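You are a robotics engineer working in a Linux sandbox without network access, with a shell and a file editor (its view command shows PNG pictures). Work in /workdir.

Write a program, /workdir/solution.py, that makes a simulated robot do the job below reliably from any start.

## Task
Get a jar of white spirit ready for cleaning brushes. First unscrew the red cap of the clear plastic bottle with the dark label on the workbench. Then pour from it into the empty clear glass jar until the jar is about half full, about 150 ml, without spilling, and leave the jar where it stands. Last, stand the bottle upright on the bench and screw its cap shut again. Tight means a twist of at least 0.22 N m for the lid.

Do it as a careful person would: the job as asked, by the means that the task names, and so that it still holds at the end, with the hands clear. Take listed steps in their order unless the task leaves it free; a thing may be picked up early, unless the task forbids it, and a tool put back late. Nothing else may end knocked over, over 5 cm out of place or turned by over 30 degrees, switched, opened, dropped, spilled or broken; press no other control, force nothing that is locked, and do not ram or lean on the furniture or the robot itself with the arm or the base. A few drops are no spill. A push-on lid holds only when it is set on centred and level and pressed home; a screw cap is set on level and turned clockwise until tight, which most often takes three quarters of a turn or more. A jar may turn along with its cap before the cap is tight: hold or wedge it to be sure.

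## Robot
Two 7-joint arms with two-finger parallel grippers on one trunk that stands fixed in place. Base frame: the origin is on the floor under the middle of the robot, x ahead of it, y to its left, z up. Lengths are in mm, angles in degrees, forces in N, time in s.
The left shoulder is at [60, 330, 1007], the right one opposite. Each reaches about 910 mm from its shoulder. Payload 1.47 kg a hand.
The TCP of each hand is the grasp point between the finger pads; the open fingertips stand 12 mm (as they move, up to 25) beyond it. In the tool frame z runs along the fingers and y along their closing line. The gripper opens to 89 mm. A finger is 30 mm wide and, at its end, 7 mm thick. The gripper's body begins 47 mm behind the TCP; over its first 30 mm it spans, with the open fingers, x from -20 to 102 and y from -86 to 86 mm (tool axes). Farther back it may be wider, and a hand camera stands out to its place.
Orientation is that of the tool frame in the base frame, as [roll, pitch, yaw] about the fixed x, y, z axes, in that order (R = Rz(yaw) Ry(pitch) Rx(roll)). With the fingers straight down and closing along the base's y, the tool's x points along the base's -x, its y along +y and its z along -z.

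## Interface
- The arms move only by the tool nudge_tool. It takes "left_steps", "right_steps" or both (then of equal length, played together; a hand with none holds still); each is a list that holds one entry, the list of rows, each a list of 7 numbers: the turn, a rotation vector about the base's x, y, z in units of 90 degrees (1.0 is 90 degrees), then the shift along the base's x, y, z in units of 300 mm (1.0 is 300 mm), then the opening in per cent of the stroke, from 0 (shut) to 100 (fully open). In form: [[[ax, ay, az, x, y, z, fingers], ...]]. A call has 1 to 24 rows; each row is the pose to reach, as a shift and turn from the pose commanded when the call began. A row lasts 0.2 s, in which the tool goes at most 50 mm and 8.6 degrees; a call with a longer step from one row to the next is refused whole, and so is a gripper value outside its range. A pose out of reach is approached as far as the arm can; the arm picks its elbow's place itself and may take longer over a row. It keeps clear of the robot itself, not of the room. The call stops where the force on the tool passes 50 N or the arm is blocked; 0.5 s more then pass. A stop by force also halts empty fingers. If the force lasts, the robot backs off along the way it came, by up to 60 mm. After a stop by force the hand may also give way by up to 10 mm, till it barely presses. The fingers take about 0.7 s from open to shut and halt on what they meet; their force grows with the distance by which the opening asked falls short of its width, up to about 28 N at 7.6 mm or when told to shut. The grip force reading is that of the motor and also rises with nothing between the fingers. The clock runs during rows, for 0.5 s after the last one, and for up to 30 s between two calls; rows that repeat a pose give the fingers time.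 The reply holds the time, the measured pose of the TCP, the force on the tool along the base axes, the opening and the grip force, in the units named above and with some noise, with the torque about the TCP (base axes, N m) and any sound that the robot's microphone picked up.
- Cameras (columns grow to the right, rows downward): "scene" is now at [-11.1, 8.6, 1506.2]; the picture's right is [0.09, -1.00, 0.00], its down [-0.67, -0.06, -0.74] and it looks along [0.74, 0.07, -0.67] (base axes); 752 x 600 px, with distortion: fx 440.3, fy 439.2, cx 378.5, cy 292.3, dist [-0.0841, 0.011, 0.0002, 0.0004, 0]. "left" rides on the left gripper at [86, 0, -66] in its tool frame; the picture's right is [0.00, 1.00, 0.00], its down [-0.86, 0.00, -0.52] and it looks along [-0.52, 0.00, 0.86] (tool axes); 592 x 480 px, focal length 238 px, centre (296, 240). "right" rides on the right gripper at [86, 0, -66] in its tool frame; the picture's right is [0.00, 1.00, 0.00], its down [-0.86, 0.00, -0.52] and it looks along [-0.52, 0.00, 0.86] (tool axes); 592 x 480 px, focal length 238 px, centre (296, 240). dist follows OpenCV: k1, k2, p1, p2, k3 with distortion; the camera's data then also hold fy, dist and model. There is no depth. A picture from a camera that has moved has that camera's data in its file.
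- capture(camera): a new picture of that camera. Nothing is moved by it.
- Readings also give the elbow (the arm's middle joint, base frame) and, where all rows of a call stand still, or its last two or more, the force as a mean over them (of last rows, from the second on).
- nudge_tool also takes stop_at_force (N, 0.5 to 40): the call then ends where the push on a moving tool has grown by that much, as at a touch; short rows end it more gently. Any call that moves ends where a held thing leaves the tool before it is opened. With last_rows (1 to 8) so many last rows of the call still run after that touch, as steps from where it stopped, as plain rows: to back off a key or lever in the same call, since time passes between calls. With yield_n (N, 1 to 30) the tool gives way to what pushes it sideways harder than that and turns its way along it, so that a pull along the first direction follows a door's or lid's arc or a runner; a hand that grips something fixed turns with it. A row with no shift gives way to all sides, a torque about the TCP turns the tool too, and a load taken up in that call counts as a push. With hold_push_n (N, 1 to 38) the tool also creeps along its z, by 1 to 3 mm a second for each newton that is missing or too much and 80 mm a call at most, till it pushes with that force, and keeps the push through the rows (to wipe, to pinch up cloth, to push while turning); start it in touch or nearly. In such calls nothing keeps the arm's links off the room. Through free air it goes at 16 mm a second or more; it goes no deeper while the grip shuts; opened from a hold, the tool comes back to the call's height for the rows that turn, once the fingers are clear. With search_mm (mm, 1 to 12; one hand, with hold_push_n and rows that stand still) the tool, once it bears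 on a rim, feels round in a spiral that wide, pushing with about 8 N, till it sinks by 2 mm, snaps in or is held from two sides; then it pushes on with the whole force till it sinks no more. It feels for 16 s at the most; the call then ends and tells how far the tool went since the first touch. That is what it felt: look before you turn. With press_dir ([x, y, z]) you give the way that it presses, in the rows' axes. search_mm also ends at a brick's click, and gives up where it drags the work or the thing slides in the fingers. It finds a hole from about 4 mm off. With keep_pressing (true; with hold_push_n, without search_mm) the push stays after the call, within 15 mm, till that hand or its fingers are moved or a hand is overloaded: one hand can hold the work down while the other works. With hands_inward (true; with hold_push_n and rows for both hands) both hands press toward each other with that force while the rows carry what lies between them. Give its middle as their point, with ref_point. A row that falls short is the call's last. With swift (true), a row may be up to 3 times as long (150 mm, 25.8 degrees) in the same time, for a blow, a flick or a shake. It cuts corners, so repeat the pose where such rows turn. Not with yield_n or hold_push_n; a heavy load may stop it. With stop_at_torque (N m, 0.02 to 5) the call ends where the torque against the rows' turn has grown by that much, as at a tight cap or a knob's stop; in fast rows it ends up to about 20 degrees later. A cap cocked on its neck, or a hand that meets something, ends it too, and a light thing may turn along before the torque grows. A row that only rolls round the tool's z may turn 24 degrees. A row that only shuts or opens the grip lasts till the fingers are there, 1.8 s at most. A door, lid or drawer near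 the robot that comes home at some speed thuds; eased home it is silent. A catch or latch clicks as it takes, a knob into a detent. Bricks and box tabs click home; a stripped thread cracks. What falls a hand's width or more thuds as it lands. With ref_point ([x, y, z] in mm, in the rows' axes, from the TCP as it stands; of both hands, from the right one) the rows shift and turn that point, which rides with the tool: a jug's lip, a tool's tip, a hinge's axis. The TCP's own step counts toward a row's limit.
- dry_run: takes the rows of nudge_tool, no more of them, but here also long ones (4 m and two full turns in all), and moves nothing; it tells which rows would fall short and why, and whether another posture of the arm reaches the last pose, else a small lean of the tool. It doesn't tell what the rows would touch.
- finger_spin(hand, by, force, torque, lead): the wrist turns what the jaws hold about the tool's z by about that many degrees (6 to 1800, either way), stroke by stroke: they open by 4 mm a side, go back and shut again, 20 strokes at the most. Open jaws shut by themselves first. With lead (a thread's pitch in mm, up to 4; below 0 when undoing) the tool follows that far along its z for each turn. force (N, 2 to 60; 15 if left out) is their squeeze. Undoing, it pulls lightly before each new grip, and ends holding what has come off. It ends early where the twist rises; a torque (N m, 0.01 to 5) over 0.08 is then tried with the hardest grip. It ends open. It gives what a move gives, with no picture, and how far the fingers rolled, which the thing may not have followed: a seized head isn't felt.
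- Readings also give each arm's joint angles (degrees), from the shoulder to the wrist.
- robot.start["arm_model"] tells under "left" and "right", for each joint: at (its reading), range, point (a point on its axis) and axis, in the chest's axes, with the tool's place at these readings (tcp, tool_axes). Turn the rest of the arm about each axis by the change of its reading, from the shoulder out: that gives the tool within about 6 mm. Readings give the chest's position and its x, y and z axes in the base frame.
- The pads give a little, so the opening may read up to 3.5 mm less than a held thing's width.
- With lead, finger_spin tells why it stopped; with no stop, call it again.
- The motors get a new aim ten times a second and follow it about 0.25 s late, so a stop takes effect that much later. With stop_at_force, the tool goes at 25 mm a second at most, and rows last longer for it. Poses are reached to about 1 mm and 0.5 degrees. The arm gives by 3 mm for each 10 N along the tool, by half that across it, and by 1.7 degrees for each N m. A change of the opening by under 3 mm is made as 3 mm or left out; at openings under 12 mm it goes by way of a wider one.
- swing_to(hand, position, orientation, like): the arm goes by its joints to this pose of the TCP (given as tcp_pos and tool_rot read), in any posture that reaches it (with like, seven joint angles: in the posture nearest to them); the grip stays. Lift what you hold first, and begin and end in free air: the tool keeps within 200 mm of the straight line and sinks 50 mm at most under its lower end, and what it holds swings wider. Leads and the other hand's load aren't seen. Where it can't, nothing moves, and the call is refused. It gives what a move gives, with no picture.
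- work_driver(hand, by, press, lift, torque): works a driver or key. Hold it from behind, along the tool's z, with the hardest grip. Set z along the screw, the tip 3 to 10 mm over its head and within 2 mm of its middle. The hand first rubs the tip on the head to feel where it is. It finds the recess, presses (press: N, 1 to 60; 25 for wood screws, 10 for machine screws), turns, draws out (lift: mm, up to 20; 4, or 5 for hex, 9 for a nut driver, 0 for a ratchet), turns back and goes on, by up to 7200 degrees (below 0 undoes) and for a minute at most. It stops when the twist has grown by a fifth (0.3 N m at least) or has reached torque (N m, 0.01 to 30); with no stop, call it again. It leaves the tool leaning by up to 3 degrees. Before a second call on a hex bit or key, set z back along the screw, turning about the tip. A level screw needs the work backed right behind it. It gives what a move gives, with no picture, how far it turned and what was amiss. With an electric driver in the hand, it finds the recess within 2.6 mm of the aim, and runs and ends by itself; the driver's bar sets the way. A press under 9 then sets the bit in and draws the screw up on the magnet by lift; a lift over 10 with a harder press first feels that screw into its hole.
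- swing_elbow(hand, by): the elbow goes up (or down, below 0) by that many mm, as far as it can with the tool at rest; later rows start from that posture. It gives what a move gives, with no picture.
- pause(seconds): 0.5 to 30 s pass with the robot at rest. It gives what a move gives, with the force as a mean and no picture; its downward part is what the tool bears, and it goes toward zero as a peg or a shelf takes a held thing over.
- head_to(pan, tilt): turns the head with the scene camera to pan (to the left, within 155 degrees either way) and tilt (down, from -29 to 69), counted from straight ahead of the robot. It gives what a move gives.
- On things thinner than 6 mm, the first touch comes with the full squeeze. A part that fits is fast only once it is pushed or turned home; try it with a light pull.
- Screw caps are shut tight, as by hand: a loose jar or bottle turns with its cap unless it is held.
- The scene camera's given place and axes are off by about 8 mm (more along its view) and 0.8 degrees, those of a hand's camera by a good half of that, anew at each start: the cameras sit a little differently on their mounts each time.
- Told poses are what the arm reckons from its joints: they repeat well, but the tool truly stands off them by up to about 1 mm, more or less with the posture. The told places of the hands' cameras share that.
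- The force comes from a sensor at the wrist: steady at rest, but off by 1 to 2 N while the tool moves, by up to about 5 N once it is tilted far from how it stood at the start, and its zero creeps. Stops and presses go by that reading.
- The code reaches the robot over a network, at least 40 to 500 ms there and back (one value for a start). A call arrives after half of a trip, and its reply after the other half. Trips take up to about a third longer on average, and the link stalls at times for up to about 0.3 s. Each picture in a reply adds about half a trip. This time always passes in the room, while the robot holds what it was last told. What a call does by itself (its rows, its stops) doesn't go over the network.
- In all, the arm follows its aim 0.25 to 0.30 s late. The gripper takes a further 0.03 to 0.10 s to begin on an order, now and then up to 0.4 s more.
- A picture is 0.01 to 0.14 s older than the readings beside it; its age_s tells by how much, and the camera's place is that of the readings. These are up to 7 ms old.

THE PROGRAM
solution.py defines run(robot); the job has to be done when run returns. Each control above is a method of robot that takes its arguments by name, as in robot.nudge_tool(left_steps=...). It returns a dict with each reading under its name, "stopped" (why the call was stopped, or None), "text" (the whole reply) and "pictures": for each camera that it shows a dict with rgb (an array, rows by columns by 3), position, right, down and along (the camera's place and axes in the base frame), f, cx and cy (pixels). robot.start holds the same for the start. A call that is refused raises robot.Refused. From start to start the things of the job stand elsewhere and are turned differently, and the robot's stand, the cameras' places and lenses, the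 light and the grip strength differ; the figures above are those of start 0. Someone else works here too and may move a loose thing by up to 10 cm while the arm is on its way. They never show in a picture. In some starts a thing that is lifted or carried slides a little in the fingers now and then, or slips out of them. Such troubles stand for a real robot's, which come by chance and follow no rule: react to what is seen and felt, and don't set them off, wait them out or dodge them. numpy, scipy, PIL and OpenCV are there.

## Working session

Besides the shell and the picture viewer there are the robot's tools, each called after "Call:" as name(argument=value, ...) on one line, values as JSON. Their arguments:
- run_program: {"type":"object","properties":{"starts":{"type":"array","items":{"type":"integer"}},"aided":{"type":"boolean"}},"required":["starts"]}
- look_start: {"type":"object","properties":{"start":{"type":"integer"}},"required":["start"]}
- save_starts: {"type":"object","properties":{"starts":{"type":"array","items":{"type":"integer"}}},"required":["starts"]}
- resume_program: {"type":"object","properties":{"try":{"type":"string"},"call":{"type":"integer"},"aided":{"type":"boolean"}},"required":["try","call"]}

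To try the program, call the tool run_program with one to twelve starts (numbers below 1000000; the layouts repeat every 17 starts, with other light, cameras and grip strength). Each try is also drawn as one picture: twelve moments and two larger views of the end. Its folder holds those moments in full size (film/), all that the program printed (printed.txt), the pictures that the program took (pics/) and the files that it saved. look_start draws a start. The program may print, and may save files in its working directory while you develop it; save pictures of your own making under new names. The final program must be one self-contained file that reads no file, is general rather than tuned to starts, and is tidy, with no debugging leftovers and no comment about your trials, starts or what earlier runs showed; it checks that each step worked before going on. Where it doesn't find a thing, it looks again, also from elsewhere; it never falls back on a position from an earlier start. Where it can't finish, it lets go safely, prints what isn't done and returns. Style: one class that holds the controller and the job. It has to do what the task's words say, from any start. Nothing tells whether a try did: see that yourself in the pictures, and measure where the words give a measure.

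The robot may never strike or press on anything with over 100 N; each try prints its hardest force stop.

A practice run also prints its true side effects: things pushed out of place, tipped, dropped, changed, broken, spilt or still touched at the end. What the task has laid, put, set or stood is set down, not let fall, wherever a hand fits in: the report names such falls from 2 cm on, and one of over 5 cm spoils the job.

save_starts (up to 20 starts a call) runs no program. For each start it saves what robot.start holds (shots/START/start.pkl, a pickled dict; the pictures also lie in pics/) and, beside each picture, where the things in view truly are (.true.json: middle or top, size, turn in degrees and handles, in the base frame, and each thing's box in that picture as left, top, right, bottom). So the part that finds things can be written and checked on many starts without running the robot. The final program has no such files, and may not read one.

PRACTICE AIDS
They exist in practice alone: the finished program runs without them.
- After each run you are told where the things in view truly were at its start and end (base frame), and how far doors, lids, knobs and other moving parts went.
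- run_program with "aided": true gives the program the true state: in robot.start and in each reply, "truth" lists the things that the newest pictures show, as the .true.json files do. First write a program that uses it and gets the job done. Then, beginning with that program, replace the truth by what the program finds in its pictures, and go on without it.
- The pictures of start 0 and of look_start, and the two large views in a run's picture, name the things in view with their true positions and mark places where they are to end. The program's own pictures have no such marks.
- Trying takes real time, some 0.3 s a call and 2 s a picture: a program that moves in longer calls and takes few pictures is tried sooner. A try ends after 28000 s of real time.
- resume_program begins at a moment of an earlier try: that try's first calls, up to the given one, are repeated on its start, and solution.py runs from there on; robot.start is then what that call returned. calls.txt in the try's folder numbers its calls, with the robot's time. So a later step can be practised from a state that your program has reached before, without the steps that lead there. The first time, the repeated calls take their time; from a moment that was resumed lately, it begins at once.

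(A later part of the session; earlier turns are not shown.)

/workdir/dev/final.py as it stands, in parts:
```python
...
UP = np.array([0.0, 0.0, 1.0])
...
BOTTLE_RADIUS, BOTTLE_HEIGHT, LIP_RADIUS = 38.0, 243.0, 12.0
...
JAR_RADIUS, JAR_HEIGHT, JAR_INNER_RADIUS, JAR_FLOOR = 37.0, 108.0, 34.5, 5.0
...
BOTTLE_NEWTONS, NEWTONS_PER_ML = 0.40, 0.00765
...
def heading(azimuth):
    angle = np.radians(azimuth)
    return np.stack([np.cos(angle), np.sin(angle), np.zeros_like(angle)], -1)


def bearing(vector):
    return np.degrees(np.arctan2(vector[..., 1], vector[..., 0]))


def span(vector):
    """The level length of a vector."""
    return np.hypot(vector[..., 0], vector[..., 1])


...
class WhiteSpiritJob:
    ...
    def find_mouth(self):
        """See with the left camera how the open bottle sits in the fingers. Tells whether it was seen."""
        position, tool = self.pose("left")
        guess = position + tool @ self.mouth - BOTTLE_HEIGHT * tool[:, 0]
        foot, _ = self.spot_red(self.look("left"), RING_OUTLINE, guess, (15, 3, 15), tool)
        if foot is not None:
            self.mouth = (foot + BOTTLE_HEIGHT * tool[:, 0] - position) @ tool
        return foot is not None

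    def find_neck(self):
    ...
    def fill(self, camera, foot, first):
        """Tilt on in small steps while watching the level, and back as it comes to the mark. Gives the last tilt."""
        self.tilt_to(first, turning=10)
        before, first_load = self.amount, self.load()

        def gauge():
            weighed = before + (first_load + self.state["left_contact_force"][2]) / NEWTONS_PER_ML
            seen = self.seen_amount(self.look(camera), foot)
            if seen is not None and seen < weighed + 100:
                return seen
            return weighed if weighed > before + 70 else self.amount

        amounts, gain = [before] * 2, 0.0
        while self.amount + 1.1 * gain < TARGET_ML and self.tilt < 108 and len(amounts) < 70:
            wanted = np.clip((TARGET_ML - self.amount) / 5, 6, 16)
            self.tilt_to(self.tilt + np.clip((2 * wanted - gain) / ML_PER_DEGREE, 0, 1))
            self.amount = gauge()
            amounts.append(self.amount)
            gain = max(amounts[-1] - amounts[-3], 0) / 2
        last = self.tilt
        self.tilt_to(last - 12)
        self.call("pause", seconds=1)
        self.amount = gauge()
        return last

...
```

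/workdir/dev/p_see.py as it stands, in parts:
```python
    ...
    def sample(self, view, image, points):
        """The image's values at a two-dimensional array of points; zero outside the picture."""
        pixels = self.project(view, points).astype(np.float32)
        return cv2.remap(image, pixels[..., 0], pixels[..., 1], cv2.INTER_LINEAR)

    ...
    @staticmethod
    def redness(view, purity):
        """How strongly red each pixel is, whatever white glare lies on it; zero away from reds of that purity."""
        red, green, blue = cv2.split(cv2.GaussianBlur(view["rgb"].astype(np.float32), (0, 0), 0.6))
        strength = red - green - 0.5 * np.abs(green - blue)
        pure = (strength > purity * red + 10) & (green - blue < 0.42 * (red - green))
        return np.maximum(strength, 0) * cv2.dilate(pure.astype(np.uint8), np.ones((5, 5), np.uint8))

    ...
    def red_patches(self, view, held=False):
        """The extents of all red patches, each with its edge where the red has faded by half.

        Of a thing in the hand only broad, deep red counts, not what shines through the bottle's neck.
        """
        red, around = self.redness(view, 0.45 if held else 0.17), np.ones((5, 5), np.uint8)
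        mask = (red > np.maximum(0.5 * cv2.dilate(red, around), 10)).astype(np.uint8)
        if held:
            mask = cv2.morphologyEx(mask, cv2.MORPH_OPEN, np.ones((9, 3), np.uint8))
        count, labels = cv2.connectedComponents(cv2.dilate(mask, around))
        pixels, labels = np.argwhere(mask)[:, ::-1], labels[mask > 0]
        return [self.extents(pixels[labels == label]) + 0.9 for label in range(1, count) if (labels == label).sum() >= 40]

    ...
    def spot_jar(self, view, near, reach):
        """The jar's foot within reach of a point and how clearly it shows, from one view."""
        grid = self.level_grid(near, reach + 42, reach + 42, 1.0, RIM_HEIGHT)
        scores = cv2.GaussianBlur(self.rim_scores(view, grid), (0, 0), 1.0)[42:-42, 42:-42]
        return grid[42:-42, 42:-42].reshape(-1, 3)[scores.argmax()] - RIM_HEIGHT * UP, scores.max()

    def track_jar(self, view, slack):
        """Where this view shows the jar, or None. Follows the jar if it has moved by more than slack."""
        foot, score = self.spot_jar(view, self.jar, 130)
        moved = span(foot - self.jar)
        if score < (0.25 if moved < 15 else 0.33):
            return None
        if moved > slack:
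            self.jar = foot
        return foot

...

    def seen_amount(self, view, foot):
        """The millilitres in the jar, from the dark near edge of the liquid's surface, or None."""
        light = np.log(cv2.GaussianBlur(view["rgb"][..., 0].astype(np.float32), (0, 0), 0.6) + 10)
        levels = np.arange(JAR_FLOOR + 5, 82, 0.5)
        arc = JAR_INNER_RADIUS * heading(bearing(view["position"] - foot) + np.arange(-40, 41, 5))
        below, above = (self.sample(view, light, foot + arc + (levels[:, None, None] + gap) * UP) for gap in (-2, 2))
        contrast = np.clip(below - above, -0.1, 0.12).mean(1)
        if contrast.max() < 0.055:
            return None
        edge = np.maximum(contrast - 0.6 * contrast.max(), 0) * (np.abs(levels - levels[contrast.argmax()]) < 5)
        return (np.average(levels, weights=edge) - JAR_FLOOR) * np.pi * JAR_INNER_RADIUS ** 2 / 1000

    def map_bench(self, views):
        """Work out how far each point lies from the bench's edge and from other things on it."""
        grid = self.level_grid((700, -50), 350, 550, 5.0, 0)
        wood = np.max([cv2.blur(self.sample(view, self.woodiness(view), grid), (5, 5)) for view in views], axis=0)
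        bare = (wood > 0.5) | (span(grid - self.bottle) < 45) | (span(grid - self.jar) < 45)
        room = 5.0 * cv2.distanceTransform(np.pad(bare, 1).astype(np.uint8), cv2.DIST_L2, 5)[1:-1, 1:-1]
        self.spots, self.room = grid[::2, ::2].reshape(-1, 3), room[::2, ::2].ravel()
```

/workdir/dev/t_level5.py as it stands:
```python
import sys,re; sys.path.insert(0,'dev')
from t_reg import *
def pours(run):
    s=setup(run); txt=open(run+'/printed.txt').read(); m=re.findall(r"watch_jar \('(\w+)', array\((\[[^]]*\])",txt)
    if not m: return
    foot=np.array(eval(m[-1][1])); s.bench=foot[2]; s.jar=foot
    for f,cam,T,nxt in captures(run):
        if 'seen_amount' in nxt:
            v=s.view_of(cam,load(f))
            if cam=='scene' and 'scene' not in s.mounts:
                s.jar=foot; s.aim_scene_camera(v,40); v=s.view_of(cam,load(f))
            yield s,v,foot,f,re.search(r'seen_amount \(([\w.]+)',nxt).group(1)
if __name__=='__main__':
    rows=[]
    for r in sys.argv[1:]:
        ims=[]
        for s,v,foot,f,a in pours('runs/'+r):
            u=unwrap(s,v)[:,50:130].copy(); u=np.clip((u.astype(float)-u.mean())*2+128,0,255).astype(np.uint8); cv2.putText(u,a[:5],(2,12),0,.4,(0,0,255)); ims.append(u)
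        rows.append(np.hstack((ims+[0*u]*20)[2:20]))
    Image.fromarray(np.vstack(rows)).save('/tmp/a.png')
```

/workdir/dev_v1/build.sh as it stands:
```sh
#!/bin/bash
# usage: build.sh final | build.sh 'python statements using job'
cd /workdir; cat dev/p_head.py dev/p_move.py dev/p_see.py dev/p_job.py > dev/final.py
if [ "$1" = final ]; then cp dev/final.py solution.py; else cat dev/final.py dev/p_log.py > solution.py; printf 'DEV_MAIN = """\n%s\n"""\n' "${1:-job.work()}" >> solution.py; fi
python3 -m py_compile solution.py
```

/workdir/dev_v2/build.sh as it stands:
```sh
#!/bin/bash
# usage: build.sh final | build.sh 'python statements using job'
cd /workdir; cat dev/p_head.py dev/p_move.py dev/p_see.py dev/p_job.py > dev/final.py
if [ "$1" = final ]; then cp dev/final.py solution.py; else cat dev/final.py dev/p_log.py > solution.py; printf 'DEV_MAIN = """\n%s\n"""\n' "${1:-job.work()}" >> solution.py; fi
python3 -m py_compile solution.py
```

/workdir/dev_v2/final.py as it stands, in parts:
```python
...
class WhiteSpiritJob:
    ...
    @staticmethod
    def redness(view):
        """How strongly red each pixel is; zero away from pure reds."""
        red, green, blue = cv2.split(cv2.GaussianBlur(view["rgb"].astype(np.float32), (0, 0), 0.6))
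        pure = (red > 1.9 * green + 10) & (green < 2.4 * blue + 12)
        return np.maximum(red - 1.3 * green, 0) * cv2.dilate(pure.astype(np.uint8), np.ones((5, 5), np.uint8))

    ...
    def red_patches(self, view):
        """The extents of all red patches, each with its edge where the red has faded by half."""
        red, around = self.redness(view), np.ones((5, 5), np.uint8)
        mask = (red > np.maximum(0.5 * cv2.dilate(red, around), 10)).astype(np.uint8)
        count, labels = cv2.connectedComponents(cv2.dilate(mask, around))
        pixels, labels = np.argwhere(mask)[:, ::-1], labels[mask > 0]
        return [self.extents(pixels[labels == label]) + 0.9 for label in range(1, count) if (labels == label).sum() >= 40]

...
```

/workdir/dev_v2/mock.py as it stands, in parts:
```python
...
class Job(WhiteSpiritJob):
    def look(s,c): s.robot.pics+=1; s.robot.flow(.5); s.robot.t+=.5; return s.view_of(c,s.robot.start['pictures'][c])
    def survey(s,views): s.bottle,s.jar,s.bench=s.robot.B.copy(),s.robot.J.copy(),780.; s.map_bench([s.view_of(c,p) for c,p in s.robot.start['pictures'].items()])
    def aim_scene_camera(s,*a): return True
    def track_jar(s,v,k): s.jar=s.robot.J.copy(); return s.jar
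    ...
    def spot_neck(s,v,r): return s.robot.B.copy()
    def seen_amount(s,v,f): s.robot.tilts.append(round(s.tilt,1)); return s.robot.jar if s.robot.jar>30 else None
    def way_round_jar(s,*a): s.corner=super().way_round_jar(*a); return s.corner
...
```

View /tmp/b.png

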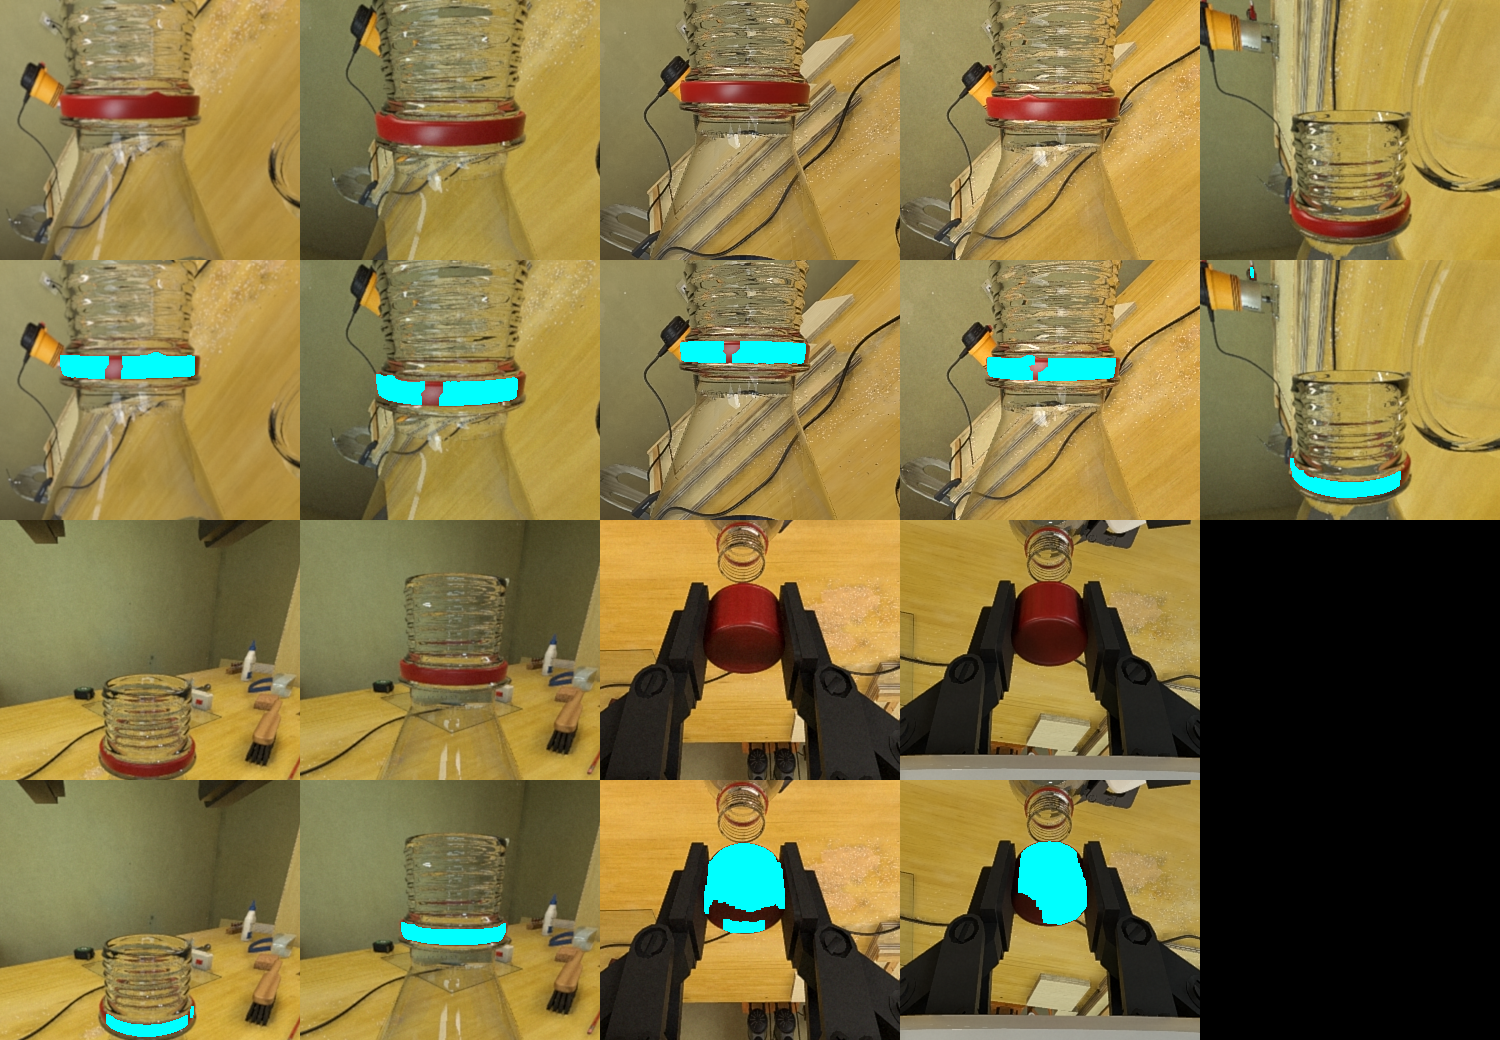

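View /tmp/a.png

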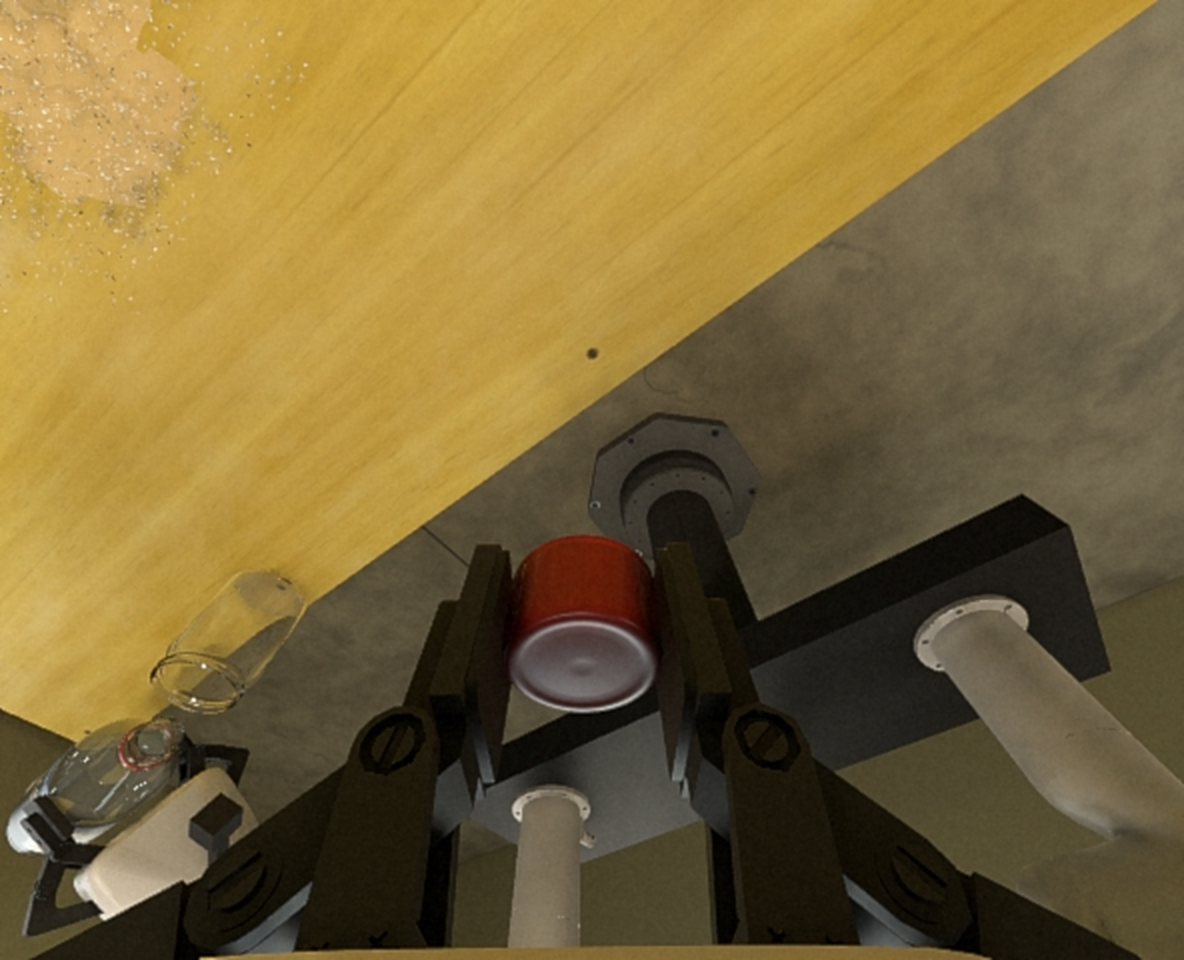

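```bash
cd /workdir && cat > dev/ed.py <<'EOF'
def sub(path, old, new, n=1):
    s=open(path).read(); assert s.count(old)==n,(path,old,s.count(old)); open(path,'w').write(s.replace(old,new))
def between(path, a, b, new):
    s=open(path).read(); i=s.index(a); j=s.index(b,i); open(path,'w').write(s[:i]+new+s[j:])
H,M,S,J,L=('dev/p_%s.py'%n for n in 'head move see job log'.split())
EOF
python3 - <<'EOF'
import sys; sys.path.insert(0,'dev')
from ed import *
sub(S,'''    def redness(view, purity):
        """How strongly red each pixel is, whatever white glare lies on it; zero away from reds of that purity."""''','''    def redness(view):
        """How strongly red each pixel is, whatever white glare lies on it; zero away from pure reds."""''')
sub(S,"(strength > purity * red + 10)","(strength > 0.17 * red + 10)")
sub(S,"only broad, deep red counts, not what shines through the bottle's neck.","only the broad parts count, not the slivers that show through the bottle's neck.")
sub(S,"self.redness(view, 0.45 if held else 0.17)","self.redness(view)")
sub(S,"            mask = cv2.morphologyEx(mask, cv2.MORPH_OPEN, np.ones((9, 3), np.uint8))\n",
"""            breadth = min(int(0.5 * cv2.distanceTransform(mask, cv2.DIST_L2, 3).max()), 6)
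            mask = cv2.morphologyEx(mask, cv2.MORPH_OPEN, np.ones((2 * breadth + 1, 3), np.uint8))
""")
between(S,"        foot, score = self.spot_jar(view, self.jar, 130)","    def aim_scene_camera",'''        for reach, least in ((130, 0.33), (14, 0.18)):
            foot, score = self.spot_jar(view, self.jar, reach)
            if score > least:
                if span(foot - self.jar) > slack:
                    self.jar = foot
                return foot
        return None

''')
between(S,"    def seen_amount(self, view, foot):","    def map_bench",'''    def seen_amount(self, view, foot, expected):
        """The millilitres in the jar, from the dark near edge of the liquid's surface, or None.

        The farther an edge lies from the expected amount, the clearer it has to be.
        """
        light = np.log(cv2.GaussianBlur(view["rgb"][..., 0].astype(np.float32), (0, 0), 0.6) + 10)
        levels = np.arange(JAR_FLOOR + 3, 82, 0.5)
        amounts = (levels - JAR_FLOOR) * np.pi * JAR_INNER_RADIUS ** 2 / 1000
        arc = JAR_INNER_RADIUS * heading(bearing(view["position"] - foot) + np.arange(-40, 41, 5))
        below, above = (self.sample(view, light, foot + arc + (levels[:, None, None] + gap) * UP) for gap in (-2, 2))
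        contrast = np.clip(below - above, -0.1, 0.12).mean(1)
        scores = contrast - 0.0007 * np.maximum(np.abs(amounts - expected) - 15, 0)
        best = scores.argmax()
        if scores[best] < 0.04:
            return None
        edge = np.maximum(contrast - 0.6 * contrast[best], 0) * (np.abs(levels - levels[best]) < 4)
        return np.average(amounts, weights=edge)

''')
sub(J,'''        if foot is not None:
            self.mouth = (foot + BOTTLE_HEIGHT * tool[:, 0] - position) @ tool
        return foot is not None
''','''        if foot is None or abs((foot - position) @ tool[:, 2]) > 20:
            return False
        self.mouth = (foot + BOTTLE_HEIGHT * tool[:, 0] - position) @ tool
        return True
''')
sub(J,"guess, (15, 3, 15), tool)","guess, (20, 3, 15), tool)")
between(J,"        def gauge():","        amounts, gain = ",'''        def gauge(expected):
            weighed = before + (first_load + self.state["left_contact_force"][2]) / NEWTONS_PER_ML
            expected = max(expected, weighed - 45)
            seen = self.seen_amount(self.look(camera), foot, expected)
            return expected if seen is None else seen

''')
sub(J,"            self.amount = gauge()\n","            self.amount = gauge(self.amount + 0.9 * gain)\n")
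sub(J,"        self.amount = gauge()\n","        self.amount = gauge(self.amount + 0.6 * gain)\n")
EOF
sed -i 's/def seen_amount(s,v,f)/def seen_amount(s,v,f,e)/; s/    def aim_scene_camera(s,\*a): return True/    def aim_scene_camera(s,*a): return True\n    def shows_wall(s,*a): return True/' dev/mock.py
dev/build.sh; python3 dev/t_reg.py 010 011; cat > dev/t_level8.py <<'EOF'
import sys,re; sys.path.insert(0,'dev')
from t_level5 import *
for run in [r for a in sys.argv[1:] for r in sorted(glob.glob(f'runs/{a}_start*'))]:
    am=[0,0]; o=[]
    for s,v,foot,f,a in pours(run):
        e=am[-1]+.9*max(am[-1]-am[-3 if len(am)>2 else 0],0)/2; k=s.seen_amount(v,foot,e); am.append(e if k is None else k); o.append(f'({e:.0f})' if k is None else f'{k:.0f}')
    if o: print(run[5:],*o)
EOF
python3 dev/t_level8.py 010 011
```

```text
cappedleft 23 [-1.5  1.4  1.2] [1.4 1.5 0.7] [4.6 4.3 2.8] missed []
   worst [('011_start31/031_left', [-5.0, 4.0, 2.0]), ('010_start11/034_left', [-4.0, 4.0, 3.0]), ('010_start3/034_left', [-2.0, 4.0, 1.0]), ('011_start20/032_left', [-3.0, 3.0, 1.0])]
cappedright 148 [1.1 0.3 0.8] [0.9 1.1 0.6] [3.3 2.8 2.1] missed []
   worst [('011_start31/120_right', [3.0, -1.0, 1.0]), ('011_start31/029_right', [3.0, 1.0, 2.0]), ('011_start31/034_right', [3.0, 1.0, 2.0]), ('011_start31/023_right', [3.0, 0.0, 2.0])]
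held 42 [1.7 0.1 0.5] [0.8 0.8 0.5] [3.1 2.  1.8] missed []
   worst [('011_start16/097_right', [3.0, -0.0, 0.0]), ('011_start16/034_right', [3.0, -1.0, 1.0]), ('010_start16/034_right', [3.0, -0.0, 1.0]), ('011_start25/097_right', [3.0, 0.0, 0.0])]
ring 73 [-0.4  0.8  0. ] [1.  1.1 0.8] [3.1 2.7 3. ] missed ['010_start4/053_left', '010_start4/054_left', '010_start4/121_left', '010_start4/122_left']
   worst [('010_start14/051_left', [2.0, -2.0, -3.0]), ('011_start5/122_left', [-3.0, 2.0, 2.0]), ('011_start31/108_left', [-2.0, 3.0, -1.0]), ('010_start14/059_left', [2.0, -1.0, -2.0])]
010_start0 (0) (0) 16 38 76 95 110 127 141 150
010_start10 18 20 19 17 (17) 30 46 74 95 120
010_start11 (0) (0) 16 20 44 56 73 84 99 111 127 139 153
010_start15 (0) (0) (0) 23 47 72 90 106 120 126 141 158
010_start16 (0) (0) 18 27 50 68 78 88 93 105 115 133 142 152
010_start2 (0) (0) (0) (0) (0) (0) (0) (0) (0) (0) (0)
010_start4 (0) (0) (0) 34 66 101 123 124 124 118 126 157 174
010_start7 (0) (0) 21 54 85 107 122 129 141 154
011_start16 (0) (0) (0) (0) (0) 22 48 59 69 74 84 103 117 128 142 147
011_start18 (0) (0) (0) (0) 19 36 58 79 90 108 121 129 145 147
011_start20 (0) (0) (0) (0) 15 24 46 62 82 98 111 121 137 140
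011_start23 (0) (0) (0) (0) (0) 65 85 99 111 118 128 132 134 148 153
011_start25 (0) (0) (0) (0) 24 47 67 85 98 110 129 134 141 147 153
011_start26 (0) (0) (0) (0) 17 34 56 73 85 105 114 122 124 136 151 154
011_start27 (0) 19 44 61 74 86 98 121 131 135 141 150 151
011_start29 (0) (0) (0) 22 34 58 82 87 83 91 106 124 131 138 144 151 164
011_start30 (0) (0) (0) 17 37 62 81 96 109 119 134 144 145
011_start31 (0) (0) (0) 19 28 42 63 78 94 111 123 128 139 146 152
011_start5 (0) (0) (0) 70 82 89 102 112 118 124 132 138 141 155 156
```

```bash
cd /workdir && ls dev runs && wc -l dev/p_*.py && cat dev/build.sh && python3 dev/mock.py 2>&1 | tail -20
```

```text
dev:
build.sh
cam.py
e1.py
e2.py
e3.py
ed.py
final.py
fing.py
jarview.py
k2.py
k3.py
kin.py
lib.py
mock.py
mont.py
p_head.py
p_job.py
p_log.py
p_move.py
p_see.py
t_bloat.py
t_cal.py
t_close.py
t_flow.py
t_level.py
t_level2.py
t_level3.py
t_level4.py
t_level5.py
t_level6.py
t_level7.py
t_level8.py
t_mask.py
t_red.py
t_reg.py
t_see.py
t_wall.py
vol.py

runs:
002_start0
003_start12
004_start12
005_start12
008_start14
008_start15
008_start4
008_start9
009_start0
009_start11
009_start15
009_start16
009_start3
009_start5
009_start7
009_start8
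010_start0
010_start10
010_start11
010_start14
010_start15
010_start16
010_start2
010_start3
010_start4
010_start5
010_start7
010_start8
011_start16
011_start18
011_start19
011_start20
011_start23
011_start25
011_start26
011_start27
011_start29
011_start30
011_start31
011_start5
   90 dev/p_head.py
  481 dev/p_job.py
   48 dev/p_log.py
  103 dev/p_move.py
  252 dev/p_see.py
  974 total
#!/bin/bash
# usage: build.sh final | build.sh 'python statements using job'
cd /workdir; cat dev/p_head.py dev/p_move.py dev/p_see.py dev/p_job.py > dev/final.py
if [ "$1" = final ]; then cp dev/final.py solution.py; else cat dev/final.py dev/p_log.py > solution.py; printf 'DEV_MAIN = """\n%s\n"""\n' "${1:-job.work()}" >> solution.py; fi
python3 -m py_compile solution.py
7 [731.  24.] J [778. 324.] W [ 620. -120.  780.] via [ 620. -120.  780.] az -39 jar 144 tight low 34 near 229 t 227 73 39
The job is done. The jar holds about 144 ml.
8 [ 593. -193.] J [765. 191.] W [ 593. -193.  780.] via None az -44 jar 144 tight low 34 near 320 t 210 64 36
The job is done. The jar holds about 144 ml.
9 [ 643. -203.] J [596.  41.] W [ 643. -203.  780.] via None az -30 jar 144 tight low 34 near 114 t 208 64 36
The job is done. The jar holds about 144 ml.
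10 [755. -96.] J [624. 236.] W [ 650. -220.  780.] via [ 650. -220.  780.] az -43 jar 144 tight low 34 near 282 t 227 73 39
The job is done. The jar holds about 144 ml.
11 [ 614. -298.] J [709.  26.] W [ 614. -298.  780.] via None az -49 jar 144 tight low 34 near 214 t 210 64 36
The job is done. The jar holds about 144 ml.
12 [ 587. -164.] J [641. 259.] W [ 587. -164.  780.] via None az -43 jar 144 tight low 34 near 289 t 209 64 36
The job is done. The jar holds about 144 ml.
13 [ 689. -144.] J [746. 174.] W [ 630. -150.  780.] via [ 630. -150.  780.] az -40 jar 144 tight low 34 near 248 t 224 73 39
The job is done. The jar holds about 144 ml.
14 [ 596. -332.] J [726. 216.] W [ 570. -300.  780.] via [ 570. -300.  780.] az -51 jar 144 tight low 34 near 401 t 227 73 39
The job is done. The jar holds about 144 ml.
15 [ 680. -238.] J [552. -50.] W [ 570. -290.  780.] via [ 570. -290.  780.] az -39 jar 144 tight low 34 near 103 t 224 73 39
The job is done. The jar holds about 144 ml.
16 [ 655. -219.] J [621. -13.] W [ 655. -219.  780.] via None az -31 jar 144 tight low 34 near 85 t 208 64 36
[85.4, 86.4, 87.3, 88.3, 89.3, 89.7, 90.0, 90.5, 90.9, 91.2, 91.3, 91.3, 91.3, 91.4, 79.4]
```

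```bash
cd /workdir && cat dev/p_head.py dev/p_move.py
```

```text
"""Uncap the white spirit, pour about 150 ml of it into the glass jar, and cap it again.

The left hand holds the bottle by its body and pours. The right hand works the cap and keeps it
just over the bottle's place while the cameras watch the jar fill. Lengths are in mm, angles in degrees.
"""
import warnings

import cv2
import numpy as np
from scipy.ndimage import map_coordinates
from scipy.optimize import least_squares
from scipy.spatial.transform import Rotation

HANDS = ("left", "right")
UP = np.array([0.0, 0.0, 1.0])
ROW_SECONDS, ROWS_PER_CALL = 0.2, 24

# The things' shapes. A row of an outline is a height over the bottle's foot, the radius there, and
# how far round it shows from the side that faces a gripping hand.
BOTTLE_RADIUS, BOTTLE_HEIGHT, LIP_RADIUS = 38.0, 243.0, 12.0
BOTTLE_INSIDE = np.array([(2, 30), (9, 37.5), (145, 37.5), (160, 35.5), (170, 32), (210, 14.5), (243, 11.5)])
CAP_WIDTH = 35.0
CAPPED_OUTLINE = [(219.0, 17.2, 180), (243.0, 17.1, 180), (245.2, 16.0, 180), (246.0, 14.5, 180)]
CAP_OUTLINE = [(224.5, 17.2, 180)] + CAPPED_OUTLINE[1:]
RING_OUTLINE = [(219.5, 16.5, 110), (223.0, 16.5, 110)]  # the red seal ring that stays on the neck
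JAR_RADIUS, JAR_HEIGHT, JAR_INNER_RADIUS, JAR_FLOOR = 37.0, 108.0, 34.5, 5.0
RIM_HEIGHT, RIM_RADIUS = 102.0, 31.5  # the dark line that the jar's neck shows in a picture
BOTTLE_NEWTONS, NEWTONS_PER_ML = 0.40, 0.00765

# Straight pieces of an open finger's silhouette in the tool frame, and samples on each.
FINGER_EDGES = [((15.0, 53.2, -18.0), (15.0, 53.2, -6.0), 8), ((15.0, 52.2, 2.0), (15.0, 52.2, 10.0), 6),
                ((15.0, 50.7, 11.9), (15.0, 47.3, 11.9), 4), ((11.0, 44.3, 11.0), (-10.0, 44.3, 11.0), 10),
                ((-13.8, 44.3, 8.0), (-13.8, 44.3, -20.0), 12)]

# Where the hands wait (position, azimuth, pitch), and postures there that are far from all joint limits.
READY = {"left": ((680, 400, 1190), 0, 0), "right": ((520, -280, 1190), 20, 50)}
POSTURES = {"left": (54, 45, -96, 120, -33, -64, 70), "right": (-105, 52, 135, 122, -47, 61, 20)}
# Further places to look from: the right hand's (position, azimuth, pitch) and the head's (pan, tilt).
LOOKOUTS = [(((520, -60, 1230), 35, 50), (10, 42)), (((520, -450, 1230), 5, 45), (-15, 42)),
            (((640, -200, 1200), 25, 55), (0, 52))]

BODY_GRIP, CAP_GRIP = 130.0, 245.0  # heights of the two grips over the bottle's foot
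LOOSE_GRIP = 26.0  # height of the grip on the cap alone, over the cap's lower face
MOUTH_IN_HAND = np.array([BOTTLE_HEIGHT - BODY_GRIP, 0.0, 0.0])
CAP_OPENING = 60.0  # per cent: clear of the cap, and of the other hand's camera beside it
TARGET_ML, TOLERANCE_ML, ML_PER_DEGREE = 152.0, 15.0, 33.0
TIGHT_TORQUE, THREAD_LEAD = 0.35, 3.0
# The lip's way to the jar: tilt, height over the rim, and distance short of the jar's middle.
LIP_PATH = np.array([(0, 280, 135), (20, 222, 90), (40, 150, 50), (60, 70, 17), (75, 26, 10), (90, 17, 10)])


def heading(azimuth):
    angle = np.radians(azimuth)
    return np.stack([np.cos(angle), np.sin(angle), np.zeros_like(angle)], -1)


def bearing(vector):
    return np.degrees(np.arctan2(vector[..., 1], vector[..., 0]))


def span(vector):
    """The level length of a vector."""
    return np.hypot(vector[..., 0], vector[..., 1])


def turn(axis, angle):
    return Rotation.from_rotvec(angle * axis, degrees=True).as_matrix()


def turn_between(tool, goal):
    return Rotation.from_matrix(goal @ tool.T).as_rotvec(degrees=True)


def facing(azimuth, pitch):
    """Tool axes with the fingers along an azimuth, pitched down, and the camera on top."""
    left = heading(azimuth + 90)
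    return turn(left, pitch) @ np.column_stack([UP, -left, heading(azimuth)])


def circle(count):
    return heading(np.arange(count) * 360 / count)


def passing_distance(first, last, point):
    """How near the level lines from first to last come to a point."""
    line = (last - first)[..., :2]
    share = ((point - first)[..., :2] * line).sum(-1) / ((line ** 2).sum(-1) + 1e-9)
    return span(first + np.clip(share, 0, 1)[..., None] * (last - first) - point)


class WhiteSpiritJob:
    """The controller of the two arms and their cameras, and the job that they do."""

    def __init__(self, robot):
        self.robot, self.state = robot, dict(robot.start)
        self.aims = {hand: self.pose(hand) for hand in HANDS}
        self.openings = dict.fromkeys(HANDS, 100.0)
        self.shoulders = {hand: np.add(self.state["chest position"], self.state["arm_model"][hand]["point"][0])
                          for hand in HANDS}
        self.mounts = {}  # corrections of the hand cameras' places
        self.bench = self.bottle = self.jar = None  # the bench's height, and the feet of the two things
        self.spots = self.room = None  # points on the bench, and how much bare bench lies round each
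        self.azimuth = self.empty_force = None  # of the left hand's grip on the bottle
        self.mouth = MOUTH_IN_HAND  # the bottle's mouth in the left tool's frame
        self.pour_way = None  # azimuth and slant of the pour
        self.cap_way, self.cap_in_hand = None, np.zeros(3)  # the cap's place to the neck and the hand as it came off
        self.carried = dict.fromkeys(HANDS)  # the height of each hand's grip on what it has lifted
        self.contents = self.amount = 0.0  # millilitres in the bottle at first, and in the jar

    # ------------------------------------------------------------------ moving

    def call(self, name, **arguments):
        reply = getattr(self.robot, name)(**arguments)
        self.state.update(reply)
        return reply

    def pose(self, hand):
        tool = Rotation.from_euler("xyz", self.state[f"{hand}_tool_rot"], degrees=True).as_matrix()
        return np.array(self.state[f"{hand}_tcp_pos"]), tool

    def shifted(self, hand, shift):
        return self.aims[hand][0] + shift, self.aims[hand][1]

    def rows(self, hand, poses):
        position, tool = self.aims[hand]
        rows = [np.r_[turn_between(tool, t) / 90, (p - position) / 300, self.openings[hand]] for p, t in poses]
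        return {f"{hand}_steps": [np.array(rows).tolist()]}

    def reaches(self, hand, *stops):
        return "fall short" not in self.call("dry_run", **self.rows(hand, stops))["text"]

    def move(self, hand, *stops, speed=220.0, turning=38.0, wait=0.0, **options):
        """Go in straight lines through the stops, after a wait. Tells whether a touch ended the move."""
        position, tool = self.aims[hand]
        poses = [self.aims[hand]] * round(wait / ROW_SECONDS)
        for goal, goal_tool in stops:
            shift, twist = goal - position, turn_between(tool, goal_tool)
            count = 1 + int(max(np.linalg.norm(shift) / speed, np.linalg.norm(twist) / turning) / ROW_SECONDS)
            poses += [(position + share * shift, turn(twist, share) @ tool) for share in np.arange(1, count + 1) / count]
            position, tool = goal, goal_tool
        for first in range(0, len(poses), ROWS_PER_CALL):
            part = poses[first:first + ROWS_PER_CALL]
            stopped = self.call("nudge_tool", **self.rows(hand, part), **options)["stopped"]
            reached = self.pose(hand)
            short = (np.linalg.norm(reached[0] - part[-1][0]) > 8
                     or np.linalg.norm(turn_between(reached[1], part[-1][1])) > 4)
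            self.aims[hand] = reached if stopped or short or "hold_push_n" in options else part[-1]
            if "(right hand): the held thing left" in (stopped or "") and self.carried["right"] == LOOSE_GRIP:
                print("The cap has slipped out of the fingers.")
                self.carried["right"] = None
                return self.move(hand, *stops, speed=speed, turning=turning, **options)
            if stopped and options:
                return True
            if stopped or short and not options:
                raise RuntimeError(f"the {hand} hand's move ended early: {stopped or 'out of reach'}")
        return False

    def travel(self, hand, goal, height):
        """Go to a pose by way of a height over the bench that is clear of everything."""
        position, tool = self.aims[hand]
        rise, fall = (max(self.bench + height - p[2], 0) * UP for p in (position, goal[0]))
        self.move(hand, (position + rise, tool), (goal[0] + fall, goal[1]), goal)

    def swing(self, hand, position, azimuth, pitch):
        angles = Rotation.from_matrix(facing(azimuth, pitch)).as_euler("xyz", degrees=True)
        self.call("swing_to", hand=hand, position=list(position), orientation=angles.tolist(),
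                  like=list(POSTURES[hand]))
        self.aims[hand] = self.pose(hand)

    def roll_wrist(self, hand, angle):
        """Roll the tool in place until the arm's last joint reads that angle."""
        position, tool = self.aims[hand]
        way = angle - self.state[f"{hand}_joint angles"][6]
        self.move(hand, *((position, turn(tool[:, 2], share * way) @ tool) for share in (0.5, 1)), turning=80)

    def grip(self, hand, opening):
        self.openings[hand] = opening
        self.move(hand, wait=0.4)

    def holds(self, hand, width):
        return self.openings[hand] == 0 and abs(self.state[f"{hand}_grip_width"] - width) < 0.2 * width

    def load(self):
        """The downward force on the left hand at rest."""
        return -self.call("pause", seconds=0.5)["left_mean force"][2]

    def set_down(self, hand):
        """Lower what the hand carries until the bench bears it."""
        gap = self.aims[hand][0][2] - self.bench - self.carried[hand]
        if not self.move(hand, self.shifted(hand, -(gap + 25) * UP), speed=14, stop_at_force=5):
            raise RuntimeError("the bench was not felt under the hand's load")
        self.carried[hand] = None
```

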